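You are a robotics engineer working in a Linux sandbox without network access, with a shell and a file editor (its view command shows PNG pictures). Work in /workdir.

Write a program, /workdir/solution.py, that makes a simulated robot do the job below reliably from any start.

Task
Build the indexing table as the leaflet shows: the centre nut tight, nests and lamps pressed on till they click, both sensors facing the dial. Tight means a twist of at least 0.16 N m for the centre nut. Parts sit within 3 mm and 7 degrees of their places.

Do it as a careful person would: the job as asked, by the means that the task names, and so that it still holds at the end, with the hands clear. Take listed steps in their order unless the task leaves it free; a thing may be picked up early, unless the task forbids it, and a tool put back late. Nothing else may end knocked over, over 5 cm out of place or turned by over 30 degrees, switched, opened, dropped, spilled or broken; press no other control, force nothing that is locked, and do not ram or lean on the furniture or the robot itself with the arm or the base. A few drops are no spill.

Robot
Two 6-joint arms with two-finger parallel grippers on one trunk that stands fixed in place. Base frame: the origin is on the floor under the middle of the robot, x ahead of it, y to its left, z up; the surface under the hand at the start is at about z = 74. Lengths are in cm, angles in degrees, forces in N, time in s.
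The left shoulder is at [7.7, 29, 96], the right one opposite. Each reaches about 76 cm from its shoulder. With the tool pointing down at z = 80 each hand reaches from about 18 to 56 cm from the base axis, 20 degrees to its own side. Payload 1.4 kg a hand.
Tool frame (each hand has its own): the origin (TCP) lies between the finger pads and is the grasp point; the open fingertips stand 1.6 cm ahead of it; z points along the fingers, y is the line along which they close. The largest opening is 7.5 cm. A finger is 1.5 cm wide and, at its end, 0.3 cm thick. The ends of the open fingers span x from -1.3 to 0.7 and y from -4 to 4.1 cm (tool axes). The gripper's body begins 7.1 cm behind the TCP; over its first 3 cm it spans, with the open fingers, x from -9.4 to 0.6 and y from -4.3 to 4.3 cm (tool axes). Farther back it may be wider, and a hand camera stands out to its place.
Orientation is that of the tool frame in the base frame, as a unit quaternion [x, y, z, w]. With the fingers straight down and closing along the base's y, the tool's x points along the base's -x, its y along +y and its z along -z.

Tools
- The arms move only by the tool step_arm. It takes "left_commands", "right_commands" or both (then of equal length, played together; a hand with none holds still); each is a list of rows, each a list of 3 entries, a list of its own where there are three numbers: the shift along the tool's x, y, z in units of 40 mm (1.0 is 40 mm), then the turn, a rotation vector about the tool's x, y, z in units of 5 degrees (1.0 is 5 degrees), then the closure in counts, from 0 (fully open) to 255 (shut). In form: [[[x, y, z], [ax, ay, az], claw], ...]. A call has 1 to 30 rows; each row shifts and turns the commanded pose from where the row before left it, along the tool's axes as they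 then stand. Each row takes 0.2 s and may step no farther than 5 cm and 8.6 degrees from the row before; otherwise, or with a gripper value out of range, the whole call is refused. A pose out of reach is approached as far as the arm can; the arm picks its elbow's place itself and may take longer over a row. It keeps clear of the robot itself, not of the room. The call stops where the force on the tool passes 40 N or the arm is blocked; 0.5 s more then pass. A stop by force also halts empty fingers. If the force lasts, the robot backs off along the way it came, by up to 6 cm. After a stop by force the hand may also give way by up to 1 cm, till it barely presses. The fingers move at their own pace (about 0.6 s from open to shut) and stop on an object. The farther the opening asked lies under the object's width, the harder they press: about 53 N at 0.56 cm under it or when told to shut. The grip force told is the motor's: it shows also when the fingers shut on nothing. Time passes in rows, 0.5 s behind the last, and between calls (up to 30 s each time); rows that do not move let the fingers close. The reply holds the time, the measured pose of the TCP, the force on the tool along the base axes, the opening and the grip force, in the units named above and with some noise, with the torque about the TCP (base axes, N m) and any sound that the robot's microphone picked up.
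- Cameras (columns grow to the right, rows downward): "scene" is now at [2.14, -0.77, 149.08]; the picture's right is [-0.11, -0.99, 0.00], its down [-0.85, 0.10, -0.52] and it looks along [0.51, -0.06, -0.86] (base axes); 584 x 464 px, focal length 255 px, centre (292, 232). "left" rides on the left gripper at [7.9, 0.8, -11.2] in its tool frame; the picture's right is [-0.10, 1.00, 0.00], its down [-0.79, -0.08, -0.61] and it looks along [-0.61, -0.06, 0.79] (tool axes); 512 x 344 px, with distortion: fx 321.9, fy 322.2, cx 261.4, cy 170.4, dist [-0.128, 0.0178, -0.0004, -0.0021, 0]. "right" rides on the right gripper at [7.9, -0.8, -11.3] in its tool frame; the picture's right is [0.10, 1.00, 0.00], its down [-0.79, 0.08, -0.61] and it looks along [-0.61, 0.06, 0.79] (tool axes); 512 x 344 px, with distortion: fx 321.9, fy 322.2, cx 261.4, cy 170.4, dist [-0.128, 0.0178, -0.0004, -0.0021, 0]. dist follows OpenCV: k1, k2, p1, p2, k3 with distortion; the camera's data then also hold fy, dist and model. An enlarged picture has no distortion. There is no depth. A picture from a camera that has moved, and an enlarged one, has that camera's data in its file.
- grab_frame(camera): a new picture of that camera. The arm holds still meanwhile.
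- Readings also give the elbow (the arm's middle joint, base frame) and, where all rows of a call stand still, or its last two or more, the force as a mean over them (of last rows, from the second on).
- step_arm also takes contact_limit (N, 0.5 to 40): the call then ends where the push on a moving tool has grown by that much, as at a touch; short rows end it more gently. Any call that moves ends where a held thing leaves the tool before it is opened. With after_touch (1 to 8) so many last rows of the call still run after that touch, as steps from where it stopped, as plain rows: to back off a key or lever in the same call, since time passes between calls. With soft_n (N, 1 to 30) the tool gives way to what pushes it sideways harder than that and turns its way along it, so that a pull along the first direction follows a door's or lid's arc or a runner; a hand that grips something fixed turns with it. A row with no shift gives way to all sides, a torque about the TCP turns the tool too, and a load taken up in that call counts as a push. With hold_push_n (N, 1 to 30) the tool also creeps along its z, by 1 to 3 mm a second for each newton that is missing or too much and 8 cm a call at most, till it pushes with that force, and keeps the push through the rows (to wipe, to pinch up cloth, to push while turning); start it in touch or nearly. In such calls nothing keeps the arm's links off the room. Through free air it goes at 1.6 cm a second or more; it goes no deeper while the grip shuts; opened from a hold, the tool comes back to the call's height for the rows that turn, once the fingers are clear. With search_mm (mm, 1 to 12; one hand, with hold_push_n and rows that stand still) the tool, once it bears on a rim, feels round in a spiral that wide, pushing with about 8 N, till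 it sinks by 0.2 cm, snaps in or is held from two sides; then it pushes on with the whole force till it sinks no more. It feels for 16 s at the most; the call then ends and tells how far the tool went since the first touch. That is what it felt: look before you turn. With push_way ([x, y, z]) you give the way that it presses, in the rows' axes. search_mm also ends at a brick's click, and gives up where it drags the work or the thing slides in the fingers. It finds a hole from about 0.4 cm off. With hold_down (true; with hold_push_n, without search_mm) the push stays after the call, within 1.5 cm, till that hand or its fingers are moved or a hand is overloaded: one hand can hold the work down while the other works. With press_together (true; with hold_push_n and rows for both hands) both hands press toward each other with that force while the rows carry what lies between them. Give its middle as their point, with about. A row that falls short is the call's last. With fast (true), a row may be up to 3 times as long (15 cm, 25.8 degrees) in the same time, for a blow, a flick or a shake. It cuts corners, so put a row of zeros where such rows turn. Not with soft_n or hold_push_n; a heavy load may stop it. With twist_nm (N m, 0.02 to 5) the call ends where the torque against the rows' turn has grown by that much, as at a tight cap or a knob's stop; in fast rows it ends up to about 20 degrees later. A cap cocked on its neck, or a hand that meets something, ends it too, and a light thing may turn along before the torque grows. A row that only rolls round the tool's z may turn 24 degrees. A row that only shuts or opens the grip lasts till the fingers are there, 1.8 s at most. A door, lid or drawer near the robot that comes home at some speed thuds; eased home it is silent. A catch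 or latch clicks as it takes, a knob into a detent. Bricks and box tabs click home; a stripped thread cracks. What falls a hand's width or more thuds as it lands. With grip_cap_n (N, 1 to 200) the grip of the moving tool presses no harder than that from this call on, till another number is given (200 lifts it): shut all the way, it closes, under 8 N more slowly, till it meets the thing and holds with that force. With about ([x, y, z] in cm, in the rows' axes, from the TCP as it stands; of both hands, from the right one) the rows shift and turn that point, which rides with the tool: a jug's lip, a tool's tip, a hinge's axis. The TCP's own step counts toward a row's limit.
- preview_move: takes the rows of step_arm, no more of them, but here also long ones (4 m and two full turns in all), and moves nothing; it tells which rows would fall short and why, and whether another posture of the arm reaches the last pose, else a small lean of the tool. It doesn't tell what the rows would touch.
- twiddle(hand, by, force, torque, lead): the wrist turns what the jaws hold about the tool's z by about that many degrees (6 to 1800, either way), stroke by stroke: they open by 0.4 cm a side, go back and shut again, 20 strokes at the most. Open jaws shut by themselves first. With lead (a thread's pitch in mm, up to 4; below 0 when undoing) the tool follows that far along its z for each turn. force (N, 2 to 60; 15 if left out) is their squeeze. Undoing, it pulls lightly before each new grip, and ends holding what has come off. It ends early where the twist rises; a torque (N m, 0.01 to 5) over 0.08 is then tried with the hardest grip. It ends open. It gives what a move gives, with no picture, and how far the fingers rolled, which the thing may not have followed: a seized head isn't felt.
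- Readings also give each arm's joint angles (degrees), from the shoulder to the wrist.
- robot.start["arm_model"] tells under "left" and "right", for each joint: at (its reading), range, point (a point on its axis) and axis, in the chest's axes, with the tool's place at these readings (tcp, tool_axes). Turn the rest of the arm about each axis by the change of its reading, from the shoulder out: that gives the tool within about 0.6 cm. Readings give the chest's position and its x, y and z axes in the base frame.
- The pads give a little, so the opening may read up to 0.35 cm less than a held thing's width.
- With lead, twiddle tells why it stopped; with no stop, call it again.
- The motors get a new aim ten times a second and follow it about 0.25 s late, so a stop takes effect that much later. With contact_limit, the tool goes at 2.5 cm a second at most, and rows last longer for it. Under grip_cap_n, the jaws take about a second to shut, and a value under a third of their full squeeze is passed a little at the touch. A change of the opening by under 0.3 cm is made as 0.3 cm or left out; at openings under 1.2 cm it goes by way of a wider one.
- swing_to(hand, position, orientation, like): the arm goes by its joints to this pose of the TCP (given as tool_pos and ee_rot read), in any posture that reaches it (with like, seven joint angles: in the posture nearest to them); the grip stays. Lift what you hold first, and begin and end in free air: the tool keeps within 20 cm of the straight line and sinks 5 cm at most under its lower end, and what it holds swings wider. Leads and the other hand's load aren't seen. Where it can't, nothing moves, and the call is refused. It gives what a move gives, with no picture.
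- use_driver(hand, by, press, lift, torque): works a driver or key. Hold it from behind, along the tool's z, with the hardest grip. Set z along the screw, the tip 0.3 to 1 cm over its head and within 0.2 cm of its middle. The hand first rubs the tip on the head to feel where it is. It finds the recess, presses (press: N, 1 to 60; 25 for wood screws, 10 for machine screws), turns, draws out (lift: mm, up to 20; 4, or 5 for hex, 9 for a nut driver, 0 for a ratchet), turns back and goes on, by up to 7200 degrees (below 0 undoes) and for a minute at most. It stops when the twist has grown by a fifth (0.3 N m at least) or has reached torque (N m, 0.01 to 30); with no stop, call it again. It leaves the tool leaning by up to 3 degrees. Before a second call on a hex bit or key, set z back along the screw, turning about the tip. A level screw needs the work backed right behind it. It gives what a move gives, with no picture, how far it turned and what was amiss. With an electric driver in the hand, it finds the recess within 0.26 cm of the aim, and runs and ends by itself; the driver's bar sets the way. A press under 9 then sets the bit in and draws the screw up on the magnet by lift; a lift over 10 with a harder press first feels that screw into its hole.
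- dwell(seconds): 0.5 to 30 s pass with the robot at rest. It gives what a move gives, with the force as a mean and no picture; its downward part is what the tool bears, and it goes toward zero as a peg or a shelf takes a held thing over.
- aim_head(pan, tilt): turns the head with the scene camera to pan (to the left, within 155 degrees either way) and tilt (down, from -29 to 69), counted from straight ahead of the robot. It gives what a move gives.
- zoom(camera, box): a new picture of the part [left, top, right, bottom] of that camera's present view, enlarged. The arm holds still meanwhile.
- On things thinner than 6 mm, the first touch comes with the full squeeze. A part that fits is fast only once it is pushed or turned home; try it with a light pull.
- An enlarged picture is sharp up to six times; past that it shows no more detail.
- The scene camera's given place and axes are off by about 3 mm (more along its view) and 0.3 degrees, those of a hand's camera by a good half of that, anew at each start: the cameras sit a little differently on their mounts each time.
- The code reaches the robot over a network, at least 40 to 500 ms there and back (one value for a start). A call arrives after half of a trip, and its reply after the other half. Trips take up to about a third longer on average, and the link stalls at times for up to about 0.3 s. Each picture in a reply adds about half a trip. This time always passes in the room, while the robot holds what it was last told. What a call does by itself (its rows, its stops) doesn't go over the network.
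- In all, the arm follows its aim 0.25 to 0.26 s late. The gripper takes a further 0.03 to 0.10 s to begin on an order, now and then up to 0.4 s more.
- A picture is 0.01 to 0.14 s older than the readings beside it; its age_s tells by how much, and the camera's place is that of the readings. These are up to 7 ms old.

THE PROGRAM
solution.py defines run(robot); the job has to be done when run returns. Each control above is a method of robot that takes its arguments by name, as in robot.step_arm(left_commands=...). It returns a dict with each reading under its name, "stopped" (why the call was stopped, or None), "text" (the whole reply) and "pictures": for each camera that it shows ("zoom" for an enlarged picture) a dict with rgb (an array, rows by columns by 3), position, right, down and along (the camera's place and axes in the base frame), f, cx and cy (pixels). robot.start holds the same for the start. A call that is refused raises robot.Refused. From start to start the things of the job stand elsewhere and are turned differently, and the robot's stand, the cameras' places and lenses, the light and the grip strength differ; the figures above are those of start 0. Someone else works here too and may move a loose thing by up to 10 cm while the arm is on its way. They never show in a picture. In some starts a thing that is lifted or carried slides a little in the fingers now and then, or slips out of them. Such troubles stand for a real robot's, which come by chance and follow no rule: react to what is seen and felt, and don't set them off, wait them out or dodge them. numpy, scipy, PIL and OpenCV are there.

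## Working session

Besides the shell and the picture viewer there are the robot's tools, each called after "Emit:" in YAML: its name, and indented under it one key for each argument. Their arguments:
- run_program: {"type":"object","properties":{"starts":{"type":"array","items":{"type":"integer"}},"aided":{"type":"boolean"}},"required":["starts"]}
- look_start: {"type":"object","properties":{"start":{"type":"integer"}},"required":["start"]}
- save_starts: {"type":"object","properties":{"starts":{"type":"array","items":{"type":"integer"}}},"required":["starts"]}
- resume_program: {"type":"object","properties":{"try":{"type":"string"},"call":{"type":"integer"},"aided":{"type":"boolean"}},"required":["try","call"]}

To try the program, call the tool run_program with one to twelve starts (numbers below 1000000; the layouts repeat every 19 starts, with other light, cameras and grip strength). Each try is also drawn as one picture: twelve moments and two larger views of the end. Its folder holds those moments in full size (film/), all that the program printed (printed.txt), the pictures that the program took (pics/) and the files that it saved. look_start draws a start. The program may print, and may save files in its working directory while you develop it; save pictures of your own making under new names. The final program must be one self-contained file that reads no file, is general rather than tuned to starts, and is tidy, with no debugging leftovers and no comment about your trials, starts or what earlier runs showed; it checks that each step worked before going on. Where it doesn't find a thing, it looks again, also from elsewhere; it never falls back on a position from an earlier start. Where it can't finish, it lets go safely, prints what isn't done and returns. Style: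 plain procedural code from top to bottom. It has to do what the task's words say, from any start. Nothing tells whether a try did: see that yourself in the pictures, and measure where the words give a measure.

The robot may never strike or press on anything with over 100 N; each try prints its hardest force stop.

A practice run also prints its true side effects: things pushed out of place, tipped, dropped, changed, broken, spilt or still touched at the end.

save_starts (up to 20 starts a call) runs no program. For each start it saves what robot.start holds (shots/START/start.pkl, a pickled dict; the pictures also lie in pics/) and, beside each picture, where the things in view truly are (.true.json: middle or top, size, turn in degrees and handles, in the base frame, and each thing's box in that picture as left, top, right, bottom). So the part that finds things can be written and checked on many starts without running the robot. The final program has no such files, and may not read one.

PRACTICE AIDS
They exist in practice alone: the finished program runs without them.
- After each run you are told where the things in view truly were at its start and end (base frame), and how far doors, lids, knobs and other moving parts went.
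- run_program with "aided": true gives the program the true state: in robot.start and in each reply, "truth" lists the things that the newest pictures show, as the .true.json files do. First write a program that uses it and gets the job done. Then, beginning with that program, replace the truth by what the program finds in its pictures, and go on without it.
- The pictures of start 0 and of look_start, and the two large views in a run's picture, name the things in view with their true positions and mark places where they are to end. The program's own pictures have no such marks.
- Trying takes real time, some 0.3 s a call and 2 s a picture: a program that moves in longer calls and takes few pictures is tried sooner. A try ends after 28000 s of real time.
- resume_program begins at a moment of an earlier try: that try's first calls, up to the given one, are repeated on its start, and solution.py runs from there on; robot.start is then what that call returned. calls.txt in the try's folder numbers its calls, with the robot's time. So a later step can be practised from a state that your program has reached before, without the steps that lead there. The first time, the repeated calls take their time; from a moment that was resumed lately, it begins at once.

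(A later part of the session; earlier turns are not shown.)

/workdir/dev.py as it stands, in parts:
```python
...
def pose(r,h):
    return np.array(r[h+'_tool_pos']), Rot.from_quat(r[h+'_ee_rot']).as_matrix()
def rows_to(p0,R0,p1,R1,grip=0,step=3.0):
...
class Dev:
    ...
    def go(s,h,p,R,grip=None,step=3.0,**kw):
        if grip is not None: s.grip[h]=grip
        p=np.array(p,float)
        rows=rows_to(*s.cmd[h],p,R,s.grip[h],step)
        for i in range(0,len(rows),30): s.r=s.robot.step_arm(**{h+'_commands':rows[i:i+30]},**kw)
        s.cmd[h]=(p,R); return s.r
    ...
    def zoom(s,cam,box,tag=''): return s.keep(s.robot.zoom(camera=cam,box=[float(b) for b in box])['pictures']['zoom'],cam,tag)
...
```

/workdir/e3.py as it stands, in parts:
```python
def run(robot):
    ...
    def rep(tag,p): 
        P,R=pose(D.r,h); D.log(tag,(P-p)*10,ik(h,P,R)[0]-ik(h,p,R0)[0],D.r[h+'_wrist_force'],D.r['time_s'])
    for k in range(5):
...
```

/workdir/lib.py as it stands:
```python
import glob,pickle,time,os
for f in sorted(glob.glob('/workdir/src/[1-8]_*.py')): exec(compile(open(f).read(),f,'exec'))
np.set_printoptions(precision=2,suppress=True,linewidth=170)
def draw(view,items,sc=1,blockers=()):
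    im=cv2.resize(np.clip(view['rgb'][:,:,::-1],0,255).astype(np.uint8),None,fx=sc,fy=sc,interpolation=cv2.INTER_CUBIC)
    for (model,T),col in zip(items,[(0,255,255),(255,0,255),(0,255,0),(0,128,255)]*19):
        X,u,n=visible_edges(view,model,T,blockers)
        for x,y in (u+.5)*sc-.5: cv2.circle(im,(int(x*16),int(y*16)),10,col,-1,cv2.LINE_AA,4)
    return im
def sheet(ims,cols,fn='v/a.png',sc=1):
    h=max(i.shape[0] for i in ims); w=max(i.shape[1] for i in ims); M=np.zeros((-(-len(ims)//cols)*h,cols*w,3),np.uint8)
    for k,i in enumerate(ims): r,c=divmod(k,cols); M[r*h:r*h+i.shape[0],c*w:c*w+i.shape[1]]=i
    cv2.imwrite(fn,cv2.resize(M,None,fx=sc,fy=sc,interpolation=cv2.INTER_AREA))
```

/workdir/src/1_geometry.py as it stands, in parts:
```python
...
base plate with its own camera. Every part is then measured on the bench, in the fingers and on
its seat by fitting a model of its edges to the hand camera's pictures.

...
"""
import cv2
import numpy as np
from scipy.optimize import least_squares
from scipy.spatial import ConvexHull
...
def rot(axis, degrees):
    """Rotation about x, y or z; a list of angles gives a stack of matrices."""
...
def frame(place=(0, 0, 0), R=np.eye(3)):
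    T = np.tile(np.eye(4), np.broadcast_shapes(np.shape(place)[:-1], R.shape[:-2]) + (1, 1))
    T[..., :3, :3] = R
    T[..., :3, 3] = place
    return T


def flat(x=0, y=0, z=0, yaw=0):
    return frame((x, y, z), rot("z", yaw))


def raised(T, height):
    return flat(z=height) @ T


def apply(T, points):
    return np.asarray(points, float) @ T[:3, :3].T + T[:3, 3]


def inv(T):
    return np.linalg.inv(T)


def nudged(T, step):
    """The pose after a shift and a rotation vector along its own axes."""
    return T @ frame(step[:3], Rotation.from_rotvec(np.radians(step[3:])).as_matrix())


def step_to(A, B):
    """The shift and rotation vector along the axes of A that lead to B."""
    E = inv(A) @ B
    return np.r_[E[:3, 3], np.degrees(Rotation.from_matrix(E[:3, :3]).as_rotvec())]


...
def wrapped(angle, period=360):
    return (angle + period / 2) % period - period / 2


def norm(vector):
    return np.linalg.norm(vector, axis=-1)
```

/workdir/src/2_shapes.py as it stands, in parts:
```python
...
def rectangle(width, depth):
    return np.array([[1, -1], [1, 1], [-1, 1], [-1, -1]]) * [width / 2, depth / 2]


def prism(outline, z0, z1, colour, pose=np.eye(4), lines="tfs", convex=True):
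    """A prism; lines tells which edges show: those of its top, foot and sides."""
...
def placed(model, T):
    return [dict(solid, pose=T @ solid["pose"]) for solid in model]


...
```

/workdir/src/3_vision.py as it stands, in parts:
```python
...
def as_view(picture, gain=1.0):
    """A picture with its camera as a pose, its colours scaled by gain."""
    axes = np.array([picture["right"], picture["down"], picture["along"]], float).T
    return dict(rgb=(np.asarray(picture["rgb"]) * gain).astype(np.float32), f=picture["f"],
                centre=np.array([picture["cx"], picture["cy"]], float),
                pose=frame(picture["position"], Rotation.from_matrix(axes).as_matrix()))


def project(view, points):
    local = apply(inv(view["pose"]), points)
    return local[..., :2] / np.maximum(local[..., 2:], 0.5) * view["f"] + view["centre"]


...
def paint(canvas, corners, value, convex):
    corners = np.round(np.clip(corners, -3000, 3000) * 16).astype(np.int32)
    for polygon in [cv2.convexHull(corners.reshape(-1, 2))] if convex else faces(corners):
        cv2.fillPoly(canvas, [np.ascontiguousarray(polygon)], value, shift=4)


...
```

```bash
cd /workdir && cat > src/5_arms.py <<'E'

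# ---------------------------------------------------------------- the arms

SIDES = {"left": 1, "right": -1}
UPPER_ARM = 26.4
FOREARM = np.array([-6, 0, 24.5])
WRIST = 7.4
HAND = np.array([4.4, 0, 16.63])
FULL_STRETCH = UPPER_ARM + norm(FOREARM)
JOINT_RANGE = np.array([[-145, -88, 2, -88, -88, -118], [145, 118, 175, 88, 88, 118]])
FRICTION = np.array([0.17, 0.65, 0.4, 0.28, 0.27, 0.27])    # how far a moving joint trails its aim
DROOP = np.array([0, 0.2, -0.4, 0.28, 0, 0])                # how far it trails whichever way it goes
BACKLASH = np.array([0.14, 0, 0, 0, 0.05, 0.05])
OPENING = 7.5

# An arm's errors: six joint offsets, a shift of the shoulder, three sags, six of the camera's mount.
USUAL_ERRORS = np.r_[np.zeros(9), 0.2, 0.25, 0.05, np.zeros(6)]
ERROR_SPREAD = np.r_[0.6, 0.6, 0.6, 3, 3, 4, 1, 1, 0.5, [0.12] * 3, [0.12] * 3, [0.17] * 3]


def shoulder(hand):
    return np.array([6, 30 * SIDES[hand], 96.0])


def forward(hand, joints):
    """The tool's pose at these joint angles; a list of them gives a stack of poses."""
    swing, lift, elbow, pitch, yaw, roll = np.asarray(joints, float).T
    wrist = rot("y", lift + elbow + pitch)
    R = wrist @ rot("x", yaw) @ rot("z", roll)
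    place = [2, 0, 0] + rot("y", lift)[..., 2] * UPPER_ARM + rot("y", lift + elbow) @ FOREARM
    return frame(shoulder(hand), rot("z", swing)) @ frame(place + wrist[..., 2] * WRIST + R @ HAND, R)


def inverse(hand, T):
    """The joint angles for a pose or a stack of poses, and how far the arm has to stretch."""
    x, y, z = (T[..., :3, 3] - T[..., :3, :3] @ HAND - shoulder(hand)).T
    swing = np.degrees(np.arctan2(y, x))
    R = rot("z", -swing) @ T[..., :3, :3]
    pitch = np.arctan2(R[..., 0, 2], R[..., 2, 2]) % (2 * np.pi)
    out, up = np.hypot(x, y) - 2 - WRIST * np.sin(pitch), z - WRIST * np.cos(pitch)
    stretch, fore = np.hypot(out, up), norm(FOREARM)
    bend = np.arccos(np.clip((stretch ** 2 - UPPER_ARM ** 2 - fore ** 2) / (2 * UPPER_ARM * fore), -1, 0.99))
    lift = np.arctan2(out, up) - np.arctan2(fore * np.sin(bend), UPPER_ARM + fore * np.cos(bend))
    elbow = bend + np.arctan2(-FOREARM[0], FOREARM[2])
    rest = [lift, elbow, pitch - lift - elbow, -np.arcsin(R[..., 1, 2]), np.arctan2(R[..., 1, 0], R[..., 1, 1])]
    return np.stack([swing, *np.degrees(rest)], -1), stretch


def tool_turn(yaw, tilt):
    """Fingers down and closing level, leaning by tilt toward the bearing yaw."""
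    return rot("z", yaw) @ rot("y", -np.asarray(tilt, float)) @ np.diag([-1.0, 1, -1])


def joint_errors(errors, joints):
    """What the true joint angles have beyond the motors': offsets, and sag under the arm's weight."""
    angles = np.radians(np.cumsum(joints[..., 1:4], -1) + [0, -13.8, 0])
    levers = np.cumsum((np.sin(angles) * [2.6, 2.5, 1.5])[..., ::-1], -1)[..., ::-1] - [4, 2.5, 0.4]
    extra = np.zeros(joints.shape)
    extra[..., 1:4] = levers * errors[9:12]
    return errors[:6] + extra


def true_pose(arm, joints, errors):
    return frame(errors[6:9]) @ forward(arm.hand, joints + joint_errors(errors, joints))


def tool_pose(arm):
    return true_pose(arm, arm.motors + arm.slack, arm.errors)


def camera_pose(arm):
    return tool_pose(arm) @ nudged(arm.mount, arm.errors[12:])


def read_pose(hand, reply):
    return frame(reply[hand + "_tool_pos"], Rotation.from_quat(reply[hand + "_ee_rot"]).as_matrix())


def new_arm(hand, start):
    pose = read_pose(hand, start)
    motors = inverse(hand, pose)[0]
    gap = start[hand + "_finger_gap"]
    return SimpleNamespace(hand=hand, motors=motors, aim=motors, way=np.ones(6), slack=np.zeros(6),
                           mount=inv(pose) @ as_view(start["pictures"][hand])["pose"], errors=USUAL_ERRORS,
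                           sightings=[], gap=gap, asked_gap=gap, force=np.zeros(3), gain=1.0, load=None, hold=None)


def take_readings(job, reply):
    for arm in job.arms.values():
        motors = inverse(arm.hand, read_pose(arm.hand, reply))[0]
        arm.slack = np.clip(arm.slack - (motors - arm.motors), -BACKLASH, BACKLASH)
        arm.motors = motors
        arm.gap = reply[arm.hand + "_finger_gap"]
        arm.force = np.array(reply[arm.hand + "_wrist_force"])
    return reply


def rows_through(arm, aims, pace):
    """Rows for step_arm that lead from the present aim through these joint angles."""
    aims = np.vstack([arm.aim, aims])
    poses = forward(arm.hand, aims)
    steps = np.array([step_to(a, b) for a, b in zip(poses, poses[1:])])
    effort = np.r_[0, np.cumsum(np.maximum(norm(steps[:, :3]) / pace, norm(steps[:, 3:]) / 7.5) + 1e-6)]
    count = int(np.ceil(effort[-1])) + 1
    speed = np.minimum(np.minimum(np.arange(count), np.arange(count)[::-1]) + 1, 2.0)
    marks = np.r_[0, np.cumsum(speed)] / speed.sum() * effort[-1]
    poses = forward(arm.hand, np.array([np.interp(marks, effort, angles) for angles in aims.T]).T)
    return [as_row(arm, step_to(a, b)) for a, b in zip(poses, poses[1:])]


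def as_row(arm, step):
    closure = int(round(255 * (1 - arm.asked_gap / OPENING)))
    return [(step[:3] / 4).tolist(), (step[3:] / 5).tolist(), closure]


def play(job, arm, rows, **options):
    """Plays any number of rows, until they end or are stopped."""
    for first in range(0, len(rows), 30):
        reply = job.robot.step_arm(**{arm.hand + "_commands": rows[first:first + 30]}, **options)
        take_readings(job, reply)
        if reply["stopped"]:
            break
    return reply


def follow(job, arm, poses, pace=4.0, **options):
    """Leads the true tool through poses, aiming ahead of each joint by its friction."""
    goals = inverse(arm.hand, frame(-arm.errors[6:9]) @ np.array(poses))[0]
    goals = np.clip(goals - joint_errors(arm.errors, goals), *(JOINT_RANGE + [[1], [-1]]))
    reached, lead = arm.motors + arm.slack, arm.aim - arm.motors - arm.slack
    origin, aims = reached, []
    for goal in goals:
        moving = np.abs(goal - reached) > 0.05
        way = np.where(moving, np.sign(goal - reached), arm.way)
        anew = (way != arm.way) | (np.abs(goal - origin) > 8)
        lead = np.where(anew, DROOP + way * (FRICTION + BACKLASH), lead)
        reached, arm.way = np.where(moving, goal, reached), way
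        aims.append(reached + lead)
    rows = rows_through(arm, aims, pace)
    arm.aim = aims[-1]
    return play(job, arm, rows, **options)


def line(start, end):
    """Poses on the straight way to end, about a centimetre apart."""
    step = step_to(start, end)
    count = int(max(norm(step[:3]), norm(step[3:]) / 4)) + 1
    return [nudged(start, step * share) for share in np.arange(1, count + 1) / count]


def move(job, arm, goal, pace=2.0, **options):
    return follow(job, arm, line(tool_pose(arm), goal), pace, **options)


def set_gap(job, arm, gap, **options):
    arm.asked_gap = min(gap, OPENING)
    return play(job, arm, [as_row(arm, np.zeros(6))], **options)


# ---------------------------------------------------------------- the gripper and its camera

def hull(corners):
    corners = np.array(corners, float)
    planes = np.unique(ConvexHull(corners).equations.round(6), axis=0)
    return dict(corners=corners, planes=planes, pose=np.eye(4), colour=None)


def box(xs, ys, zs):
    return hull([(x, y, z) for x in xs for y in ys for z in zs])


def finger(side):
    """A finger whose inner face lies at y = 0."""
    sections = [(1.7, -0.55, 0.3), (-1, -3.1, 0.9), (-3.7, -5.8, 1.9), (-5.3, -7.4, 2.5)]
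    return hull([(x, side * y, z) for z, back, thick in sections for x in (back, 0.7) for y in (0, thick)])


def filling(solids, spacing):
    """Points spread through convex solids."""
    points = []
    for solid in solids:
        corners = apply(solid["pose"], solid["corners"].reshape(-1, 3))
        shares = np.linspace(0, 1, int(norm(np.ptp(corners, axis=0)) / spacing) + 2)[:, None, None, None]
        points.append((corners[:, None] * (1 - shares) + corners[None] * shares).reshape(-1, 3))
    points = np.vstack(points)
    return points[np.unique(np.round(points / spacing), axis=0, return_index=True)[1]]


FINGERS = {side: finger(side) for side in (1, -1)}
BODY = [box((-9.4, 0.7), (-5.5, 5.5), (-7.1, -5.3)), box((-9.4, 0.7), (-4.5, 4.5), (-21, -7.1)),
        box((0.7, 7.5), (-1.5, 1.5), (-13.5, -11)), hull([(x, y, z) for y in (-2.3, 2.3) for x, z in
                                                        ((6.9, -12.2), (9, -10.5), (10.7, -12.6), (8.6, -14.3))])]
FINGER_POINTS = filling([FINGERS[1]], 0.6)
BODY_POINTS = filling(BODY, 1.6)


def fingers_at(gap):
    return [dict(FINGERS[side], pose=flat(y=side * gap / 2)) for side in (1, -1)]


def finger_points(gap):
    points = FINGER_POINTS + [0, gap / 2, 0]
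    return np.r_[points, points * [1, -1, 1]]


def in_the_way(arm):
    """The solids of a hand that hide things from its camera: the fingers and what they hold."""
    solids = fingers_at(arm.gap)
    if arm.load is not None:
        solids += placed(KINDS[arm.load.kind]["model"], arm.hold)
    return placed(solids, tool_pose(arm))


def hand_view(job, arm, middle=None, radius=None):
    """A picture of the hand's camera: all of it, or enlarged round a ball."""
    wide = job.wide[arm.hand]
    size = np.array(wide["rgb"].shape[1::-1], float)
    centre, half = size / 2, size / 2
    if middle is not None:
        view = dict(wide, pose=camera_pose(arm))
        half = half * np.clip(radius * wide["f"] / norm(middle - view["pose"][:3, 3]) / half[1], 0.25, 1)
        centre = np.clip(project(view, middle), half, size - half)
    picture = job.robot.zoom(camera=arm.hand, box=np.r_[centre - half, centre + half].tolist())["pictures"]["zoom"]
    return dict(as_view(picture, arm.gain), pose=camera_pose(arm))


def note_sighting(job, arm, found):
    """Keeps a fit of the base plate for the arm's calibration."""
    scatter = np.linalg.inv(found["info"] + 1e-3 * np.eye(6)) + np.diag(np.repeat([0.04, 0.08], 3) ** 2)
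    arm.sightings.append((arm.motors + arm.slack, inv(camera_pose(arm)) @ found["pose"],
                          np.linalg.inv(np.linalg.cholesky(scatter))))


def calibrate(job, arm):
    """Fits the arm's errors to all its sightings of the base plate."""
    joints, seen, weights = map(np.array, zip(*arm.sightings))

    def residuals(errors):
        miss = inv(job.base) @ true_pose(arm, joints, errors) @ nudged(arm.mount, errors[12:]) @ seen
        steps = np.c_[miss[:, :3, 3], np.degrees(Rotation.from_matrix(miss[:, :3, :3]).as_rotvec())]
        return np.r_[(weights @ steps[..., None]).ravel(), (errors - USUAL_ERRORS) / ERROR_SPREAD]

    arm.errors = least_squares(residuals, arm.errors, loss="soft_l1", f_scale=2, x_scale=ERROR_SPREAD).x

E
sed -i 's/^import cv2$/from types import SimpleNamespace\n\nimport cv2/' src/1_geometry.py
cat > src/6_plan.py <<'E'

# ---------------------------------------------------------------- keeping clear and choosing grips

CELL = 0.25
GRID_CORNER = np.array([-20, -110.0])
GRID_SHAPE = (880, 520)
TILTS = np.arange(-45, 56, 5)
BEARINGS = np.arange(0, 360, 10)
JAW_PLAY = 1.6      # how much wider than a part the jaws stand while they go round it
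HOVER = 3.0


def scenery(job, without=None):
    """The solids of the base plate and of all parts that lie somewhere."""
    solids = placed(BASE, job.base)
    for part in job.parts:
        if part is not without and part.pose is not None:
            solids += placed(KINDS[part.kind]["model"], part.pose)
    return solids


def height_map(job, without=None):
    """The height of whatever stands over each cell of the bench."""
    stairs = [prism(rectangle(2, 43), 0, min(3.4 * (i + 1), 27), None, flat(2 * i + 0.7)) for i in range(9)]
    solids = scenery(job, without) + placed(stairs, job.leaflet)
    shapes = [(apply(solid["pose"], solid["corners"]), solid["planes"] is not None) for solid in solids]
    ground = np.full(GRID_SHAPE, BENCH_Z, np.float32)
    for corners, convex in sorted(shapes, key=lambda shape: shape[0][..., 2].max()):
        paint(ground, (corners[..., :2] - GRID_CORNER) / CELL, float(corners[..., 2].max()), convex)
    return ground


def widened(ground, margin):
    size = 2 * int(round(margin / CELL)) + 1
    return cv2.dilate(ground, cv2.getStructuringElement(cv2.MORPH_ELLIPSE, (size, size)))


def headroom(ground, poses, points):
    """For each pose, the least height of the points over the ground."""
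    world = (poses[:, :3, :3] @ points.T + poses[:, :3, 3:]).astype(np.float32)
    columns = np.clip((world[:, 0] - GRID_CORNER[0]) / CELL + 0.5, 0, GRID_SHAPE[1] - 1).astype(int)
    rows = np.clip((world[:, 1] - GRID_CORNER[1]) / CELL + 0.5, 0, GRID_SHAPE[0] - 1).astype(int)
    return (world[:, 2] - ground[rows, columns]).min(1)


def travel(job, arm, goal):
    """Takes the tool to a pose: straight up, across just over all that is in the way, straight down."""
    start = tool_pose(arm)
    ends = inverse(arm.hand, frame(-arm.errors[6:9]) @ np.array([start, goal]))[0]
    count = int(np.abs(ends[1] - ends[0]).max() / 1.5) + 2
    poses = frame(arm.errors[6:9]) @ forward(arm.hand, np.linspace(*ends, count))
    points = np.r_[finger_points(arm.gap), finger_points(max(arm.gap, arm.asked_gap)), BODY_POINTS]
    if arm.load is not None:
        points = np.r_[points, apply(arm.hold, bulk(arm.load.kind))]
    lift = np.maximum(0, 2.2 - headroom(widened(height_map(job), 2.0), poses, points))
    heights = maximum_filter1d(poses[:, 2, 3] + lift, 5, mode="nearest")
    poses[:, 2, 3] = np.minimum(np.maximum.accumulate(heights), np.maximum.accumulate(heights[::-1])[::-1])
    path = line(start, poses[0]) + list(poses) + line(poses[-1], goal)
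    return follow(job, arm, path, 4.0 if arm.load is None else 3.0)


def bulk(kind):
    """Points on the outside of a part."""
    return np.vstack([apply(solid["pose"], solid["corners"]).reshape(-1, 3) for solid in KINDS[kind]["model"]])


def grips_of(kind):
    """Tool poses in the part's frame, by tilt and bearing, with the fingertips at the part's grip height."""
    tilt, bearing = np.meshgrid(TILTS, BEARINGS, indexing="ij")
    R = tool_turn(bearing, tilt)
    pad = R @ [0.07, 0, 1.1]
    lowest = (R @ FINGERS[1]["corners"].T)[..., 2, :].min(-1)
    return frame(np.stack([-pad[..., 0], -pad[..., 1], KINDS[kind]["tips"] - lowest], -1), R)


def strain(hand, poses):
    """A cost that grows toward the limits of the arm, and is infinite at them."""
    joints, stretch = inverse(hand, poses)
    room = np.minimum(joints - JOINT_RANGE[0], JOINT_RANGE[1] - joints)
    room = np.c_[room - [5, 5, 5, 5, 5, 8], (FULL_STRETCH - 0.7 - stretch) * 6]
    return np.where(room.min(1) > 0, (np.maximum(0, 1 - room / 15) ** 2).sum(1), np.inf)


def grip_costs(hand, kind, pose, grounds, rise):
    """How awkward each grip is on a part at this pose, coming from so far above."""
    poses = (pose @ grips_of(kind)).reshape(-1, 4, 4)
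    cost = np.maximum(strain(hand, poses), strain(hand, raised(poses, rise)))
    cost += np.repeat(np.where(TILTS < 0, TILTS / 25, TILTS / 45) ** 2, len(BEARINGS))
    usable = np.flatnonzero(np.isfinite(cost))
    tight, roomy, wide = grounds
    width = KINDS[kind]["width"]
    fingers = np.r_[finger_points(width), finger_points(width + JAW_PLAY)]
    for ground, points, needed, penalty in ((tight, fingers, 0.1, np.inf), (roomy, BODY_POINTS, 0.6, np.inf),
                                            (roomy, fingers, 0.1, 0.6), (wide, BODY_POINTS, 2.0, 0.6)):
        cost[usable[headroom(ground, poses[usable], points) < needed]] += penalty
    return cost.reshape(len(TILTS), len(BEARINGS))


def askew(kind):
    """For each bearing, by how much the jaws would stand off the part's flats."""
    flats = KINDS[kind]["flats"]
    return np.abs(wrapped(BEARINGS, flats)) if flats else np.zeros(len(BEARINGS))


def cheapest(kind, at_start, at_end):
    """The cost of the best grip that suits both ends of a carry, and its indices at either end."""
    period = KINDS[kind]["turn"] or 10
    alike = (BEARINGS[:, None] - BEARINGS[None]) % period == 0
    total = at_start[:, :, None] + at_end[:, None, :] + np.where(alike, 0, np.inf)
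    tilt, first, second = np.unravel_index(total.argmin(), total.shape)
    return total.min(), (tilt, first), (tilt, second)


def free_spots(job, kind, ground):
    """Clear places on the bench, near the robot, where a part can be put down and gripped anew."""
    radius = norm(bulk(kind)[:, :2]).max()
    room = cv2.distanceTransform((ground <= BENCH_Z).astype(np.uint8), cv2.DIST_L2, 5) * CELL - radius
    rows, columns = np.mgrid[0:GRID_SHAPE[0]:4, 0:GRID_SHAPE[1]:4].reshape(2, -1)
    spots = np.c_[np.c_[columns, rows] * CELL + GRID_CORNER, np.full(len(rows), BENCH_Z)]
    edge = (np.array([32.5, 65]) - np.abs(apply(inv(job.bench), spots)[:, :2])).min(1)
    usable = (edge > radius + 1.5) & (room[rows, columns] > 1.5)
    spots, room = spots[usable], room[rows, columns][usable]
    left, right = (np.abs(norm(spots[:, :2] - shoulder(hand)[:2]) - 38) for hand in SIDES)
    return [spots[(away + 4 * np.maximum(0, 5 - room)).argmin()] for away in (left, right, np.maximum(left, right))]


def plan_carry(job, part, seat, rise):
    """Chooses a hand and a grip that take a part to its seat, or else to a spot from where that works.

    Gives None where nothing works.
    """
    kind, grips = part.kind, grips_of(part.kind)
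    ground = height_map(job, without=part)
    grounds = [widened(ground, margin) for margin in (0.25, 0.9, 2.0)]
    square = np.where(askew(kind) > 0, np.inf, 0)
    lying = {hand: grip_costs(hand, kind, part.pose, grounds, HOVER) for hand in SIDES}
    seated = {hand: grip_costs(hand, kind, seat, grounds, rise + HOVER) + square for hand in SIDES}
    plans = []
    for hand in SIDES:
        cost, first, second = cheapest(kind, lying[hand] + square, seated[hand])
        plans.append(SimpleNamespace(cost=cost, hand=hand, grip=grips[first], release=grips[second], spot=None))
    for spot in free_spots(job, kind, ground) if min(plan.cost for plan in plans) > 2.0 else ():
        there = {hand: grip_costs(hand, kind, flat(*spot), grounds, HOVER) for hand in SIDES}
        for turn, yaw in enumerate(BEARINGS[BEARINGS < (KINDS[kind]["turn"] or 10)]):
            turned = {hand: np.roll(there[hand], -turn, 1) for hand in SIDES}
            onward = min(cheapest(kind, turned[hand] + square, seated[hand])[0] for hand in SIDES)
            for hand in SIDES:
                loosely = np.where(askew(kind) > 30, np.inf, askew(kind) / 10)
                cost, first, second = cheapest(kind, lying[hand] + loosely, turned[hand])
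                plans.append(SimpleNamespace(cost=cost + onward + 1.5, hand=hand, grip=grips[first],
                                             release=grips[second], spot=flat(*spot, yaw)))
    best = min(plans, key=lambda plan: plan.cost)
    return best if np.isfinite(best.cost) else None

E
sed -i 's/^from scipy.optimize/from scipy.ndimage import maximum_filter1d\n&/' src/1_geometry.py
cat > src/7_steps.py <<'E'

# ---------------------------------------------------------------- the steps of the leaflet

def leaflet_steps():
    """Each step: the kind of part, the step that it sits on (None: the base plate), its pose on
    that, how far it slides down, and how it is fastened."""
    def step(name, kind, on, seat, rise, fasten=None):
        return SimpleNamespace(name=name, kind=kind, on=on, seat=seat, rise=rise, fasten=fasten, part=None)

    steps = [step("tall bush", "tall bush", None, flat(), 7.7),
             step("short bush", "short bush", None, flat(0, -7), 3.3),
             step("crank", "crank", None, flat(0, -7, 1.2, -90), 2.1),
             step("star wheel", "star wheel", None, flat(z=1.8), 5.9),
             step("dial", "dial", "star wheel", flat(z=2.55), 3.35),
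             step("centre nut", "nut", None, flat(z=6.55), 1.15, "screw")]
    stations = {"blue": 90, "green": 0, "yellow": -90, "red": 180}
    steps += [step("nest for " + shade, "nest", "dial", flat(yaw=yaw) @ flat(5.33, 0, 0.6), 0.6, "click")
              for shade, yaw in stations.items()]
    steps += [step(shade + " workpiece", shade + " workpiece", "nest for " + shade, flat(z=0.8), 1.1)
              for shade in stations]
    posts = {"left": flat(0, 9.6, 0, -90), "far": flat(9.6, 0, 0, 180)}
    steps += [step(side + " post", "post", None, seat, 1.5) for side, seat in posts.items()]
    steps += [step(side + " sensor", "sensor", side + " post", flat(z=6.25), 0.95) for side in posts]
    steps += [step("green lamp", "green lamp", None, flat(8.5, -12.5, 1.4), 0.7, "click"),
              step("red lamp", "red lamp", "green lamp", flat(z=3.27), 0.73, "click")]
    return {entry.name: entry for entry in steps}

E
cat > t5.py <<'E'
from lib import *
import sys
for s in map(int,sys.argv[1:]):
    L=pickle.load(open(f'shots/lay{s}.pkl','rb')); t0=time.time()
    job=SimpleNamespace(base=L['base'],leaflet=L['leaflet'],bench=L['bench'],parts=[SimpleNamespace(kind=k,pose=T,done=False) for k,T in L['parts']])
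    steps=leaflet_steps(); out=[]
    for st in steps.values():
        seat=(job.base if st.on is None else steps[st.on].seat_w)@st.seat; st.seat_w=seat
        txt=''
        for _ in range(3):
            c=[(plan_carry(job,p,seat,st.rise),p) for p in job.parts if p.kind==st.kind and not p.done]
            ok=[x for x in c if x[0] is not None]
            if not ok: txt+='FAIL r=%.0f'%min(norm(c[0][1].pose[:2,3]-shoulder(h)[:2]) for h in SIDES); part=c[0][1]; break
            pl,part=min(ok,key=lambda x:x[0].cost)
            tilt=np.degrees(np.arcsin(pl.grip[2,0]))*-1
            txt+=f'{pl.hand[0]}{tilt:.0f}'+('>' if pl.spot is not None else f'({pl.cost:.1f})')
            if pl.spot is None: break
            part.pose=pl.spot
        part.pose=seat; part.done=True; out.append(st.kind.split()[0][:5]+':'+txt)
    print(s,'%.0fs'%(time.time()-t0),' '.join(out))
E
python3 t5.py 0 1 2 3 4 5 6 7 8 9 > /tmp/a.txt 2>&1 & python3 t5.py 10 11 12 13 14 15 16 17 18 > /tmp/b.txt 2>&1; wait; cat /tmp/a.txt /tmp/b.txt; python3 -c "
from lib import *
print(len(FINGER_POINTS),len(BODY_POINTS))"
```

```text
0 2s tall:l15(1.4) short:r-0(0.6) crank:r-0(0.6) star:l15(0.8) dial:l40(1.7) nut:l20(0.4) nest:r25(0.6) nest:r25(0.7) nest:r10(0.1) nest:l40(2.3) blue:r35(1.2) green:r25(0.9) yello:r10(0.2) red:r10(0.1) post:l10(0.7) post:l30(1.6) senso:l5(0.6) senso:l35(1.8) green:r25(0.7) red:r35(1.2)
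1 3s tall:l10(1.3) short:l10(0.7) crank:r20(1.1) star:l-0(0.6) dial:l-0(0.0) nut:l25(0.6) nest:l-0(0.0) nest:l10(0.2) nest:r35(1.2) nest:FAIL r=61 blue:r40(1.7) green:r40(1.7) yello:r25(0.6) red:r30(0.9) post:l-0(0.0) post:l40>l20(0.4) senso:l15(1.0) senso:l30>l20(1.2) green:FAIL r=58 red:r30(0.9)
2 3s tall:l30(2.1) short:r15(0.9) crank:r-0(0.7) star:l30(1.5) dial:l30(0.9) nut:r25(0.6) nest:l25(0.6) nest:r30(0.9) nest:r35(1.2) nest:FAIL r=68 blue:r25(0.8) green:r30(0.9) yello:r55(4.1) red:r15(0.4) post:l30(0.9) post:l20>r35(3.3) senso:l25(1.3) senso:l50>r40(2.4) green:r25(0.6) red:r25(0.7)
3 3s tall:l10(1.3) short:r-5(0.8) crank:r15(0.8) star:l10(0.7) dial:l10(0.1) nut:l10(0.1) nest:r30(1.2) nest:r35(1.2) nest:l30(2.2) nest:FAIL r=69 blue:r35(1.2) green:r40(1.7) yello:r25(0.6) red:l-0(0.0) post:l-5(0.2) post:l30(1.5) senso:l-5(0.8) senso:l45(3.7) green:r20(0.6) red:r25(0.6)
4 3s tall:r15(1.4) short:r-0(0.6) crank:r20(1.0) star:l25(1.3) dial:l20(0.5) nut:r35(2.1) nest:r20(0.4) nest:r20(0.4) nest:r5(0.0) nest:l45(2.6) blue:r20(0.4) green:r25(0.6) yello:r-0(0.1) red:r20(0.4) post:l25(0.6) post:l-0>r30(1.5) senso:l10(0.7) senso:l-0>r40(2.2) green:r35(1.2) red:r15(0.4)
5 2s tall:l15(1.4) short:r20(1.0) crank:r-0(0.6) star:l15(0.8) dial:l20(0.4) nut:l15(0.2) nest:r25(0.6) nest:r25(0.8) nest:r-5(0.1) nest:r35(1.2) blue:r25(0.7) green:r35(1.2) yello:r15(0.2) red:r15(0.4) post:l10(0.7) post:l30(1.9) senso:l-5(1.3) senso:l35(1.8) green:r45(2.0) red:r20(0.4)
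6 2s tall:r10(1.3) short:r-0(0.6) crank:r-0(0.6) star:r25(1.2) dial:l25(0.8) nut:r10(0.1) nest:r10(0.2) nest:r15(0.3) nest:r25(0.6) nest:r30(0.9) blue:r15(0.2) green:r45(2.0) yello:r-0(0.0) red:r-0(0.0) post:l15(0.8) post:l-0>r25(0.6) senso:l15(1.2) senso:l45(4.0) green:FAIL r=62 red:r15(0.2)
7 2s tall:l15(1.4) short:r25(1.2) crank:r-0(0.6) star:l20(1.1) dial:l30(0.9) nut:l15(0.2) nest:r25(0.6) nest:r25(0.8) nest:r10(0.1) nest:r20(0.4) blue:r25(0.7) green:r30(0.9) yello:r15(0.2) red:r15(0.2) post:l10(0.7) post:l30(1.5) senso:l5(0.6) senso:l-0>l30(1.7) green:r20(0.4) red:r50(2.5)
8 2s tall:l15(1.4) short:r-0(0.6) crank:r-0(0.6) star:l15(0.8) dial:l15(0.2) nut:FAIL r=71 nest:r25(0.7) nest:r25(0.7) nest:r-5(0.1) nest:r-0(0.0) blue:r35(1.4) green:l25(0.8) yello:r15(0.2) red:r10(0.1) post:l25(0.6) post:l30(1.7) senso:l5(0.6) senso:l35(1.8) green:r20(0.4) red:FAIL r=59
9 3s tall:r15(1.4) short:r-0(0.6) crank:r-0(0.6) star:r15(0.8) dial:l20(0.4) nut:l30(2.8) nest:r20(0.4) nest:r20(0.4) nest:r25(0.7) nest:r35(1.2) blue:r20(0.4) green:r25(0.6) yello:r-0(0.0) red:r-0(0.0) post:l25(0.6) post:l-0>r25(1.4) senso:l30>l10(0.8) senso:FAIL r=68 green:FAIL r=59 red:r15(0.3)
10 3s tall:l15(1.4) short:r-0(0.6) crank:r-0(0.6) star:l15(0.8) dial:l15(0.2) nut:l15(0.8) nest:l10(0.1) nest:l20(0.6) nest:r-5(0.1) nest:r40(1.6) blue:r25(0.8) green:l25(0.6) yello:r15(0.2) red:r35(1.4) post:l45>l25(0.6) post:l45>l30(1.7) senso:l15(0.8) senso:l35(1.8) green:r20(0.4) red:r20(0.4)
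11 2s tall:l40(3.4) short:r-0(0.6) crank:r-0(0.6) star:l15(0.8) dial:l15(0.2) nut:l15(0.2) nest:l-0(0.0) nest:r25(0.9) nest:r-5(0.1) nest:r25(0.6) blue:r25(0.8) green:r30(0.9) yello:r15(0.2) red:r10(0.1) post:l10(0.7) post:l30(1.8) senso:l-0(1.5) senso:l35>l35(2.0) green:r20(0.4) red:r20(0.4)
12 3s tall:l10(1.7) short:r-0(0.6) crank:r10(0.7) star:l45(2.6) dial:l15(0.2) nut:l15(0.2) nest:r25(0.6) nest:r25(0.7) nest:r-5(0.1) nest:l45(2.7) blue:r35(1.4) green:r40(1.7) yello:r15(0.2) red:r10(0.1) post:l25(0.6) post:l30(1.6) senso:l-0(1.5) senso:l50>l30(2.8) green:r20(0.4) red:r30(1.7)
13 2s tall:l10(1.3) short:r20(1.1) crank:r50(3.9) star:l-0(0.6) dial:l5(0.1) nut:l25(0.6) nest:l-0(0.0) nest:l40(1.6) nest:r25(0.6) nest:r25(0.6) blue:l25(0.6) green:l35(1.3) yello:r45(2.0) red:l15(0.2) post:l-0(0.0) post:l30(1.8) senso:l-0(0.6) senso:l25(1.2) green:r35(1.3) red:r30(0.9)
14 3s tall:l10(1.3) short:r25(1.2) crank:r25(1.2) star:l-0(0.6) dial:l5(0.0) nut:l25(0.6) nest:l-0(0.0) nest:l10(0.1) nest:r25(0.6) nest:l25(2.8) blue:r40(1.9) green:FAIL r=65 yello:r25(0.7) red:r45(2.2) post:l-0(0.0) post:l20(0.4) senso:l-0(0.6) senso:l45>l20(1.2) green:r30(0.9) red:r30(0.9)
15 2s tall:l15(1.4) short:r-0(0.6) crank:r-0(0.6) star:l15(0.8) dial:l15(0.2) nut:l15(0.2) nest:l-0(0.0) nest:r25(0.6) nest:r20(0.4) nest:r30(0.9) blue:r25(0.6) green:r25(0.8) yello:r10(0.2) red:r10(0.1) post:l10(0.7) post:l30(1.7) senso:l15(1.0) senso:l35>r40(2.2) green:r35(1.9) red:r50(2.8)
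16 4s tall:l20(1.6) short:r25(1.2) crank:r25(1.2) star:l20(1.0) dial:l20(0.4) nut:l25(0.6) nest:l-5(0.2) nest:r45(2.1) nest:r40(1.6) nest:FAIL r=71 blue:r40(1.9) green:l40(1.6) yello:r30(0.9) red:r25(0.7) post:l-5(0.2) post:l55>l35(2.7) senso:l-5(0.8) senso:l40>l35(2.6) green:r35(1.2) red:FAIL r=74
17 3s tall:l15(1.4) short:r-0(0.6) crank:r-0(0.6) star:l15(0.8) dial:l15(0.2) nut:r35(2.8) nest:l-0(0.0) nest:r25(0.8) nest:r-5(0.1) nest:r35(2.1) blue:r25(0.8) green:r30(0.9) yello:r15(0.2) red:r25(0.6) post:l25(0.6) post:l30(1.7) senso:l20(1.0) senso:l50>l35(1.8) green:r20(0.4) red:r20(0.4)
18 3s tall:l15(1.4) short:r25(1.2) crank:l-0(0.6) star:l-0(0.6) dial:l-0(0.0) nut:l-0(0.0) nest:l20(0.4) nest:l30(0.9) nest:r25(0.6) nest:r40(2.2) blue:l15(0.4) green:l-0(0.0) yello:r25(0.7) red:r30(0.9) post:l-0(0.0) post:l50>l5(0.1) senso:l25(1.3) senso:l35>l10(0.7) green:r25(0.6) red:r25(0.8)
354 290
```

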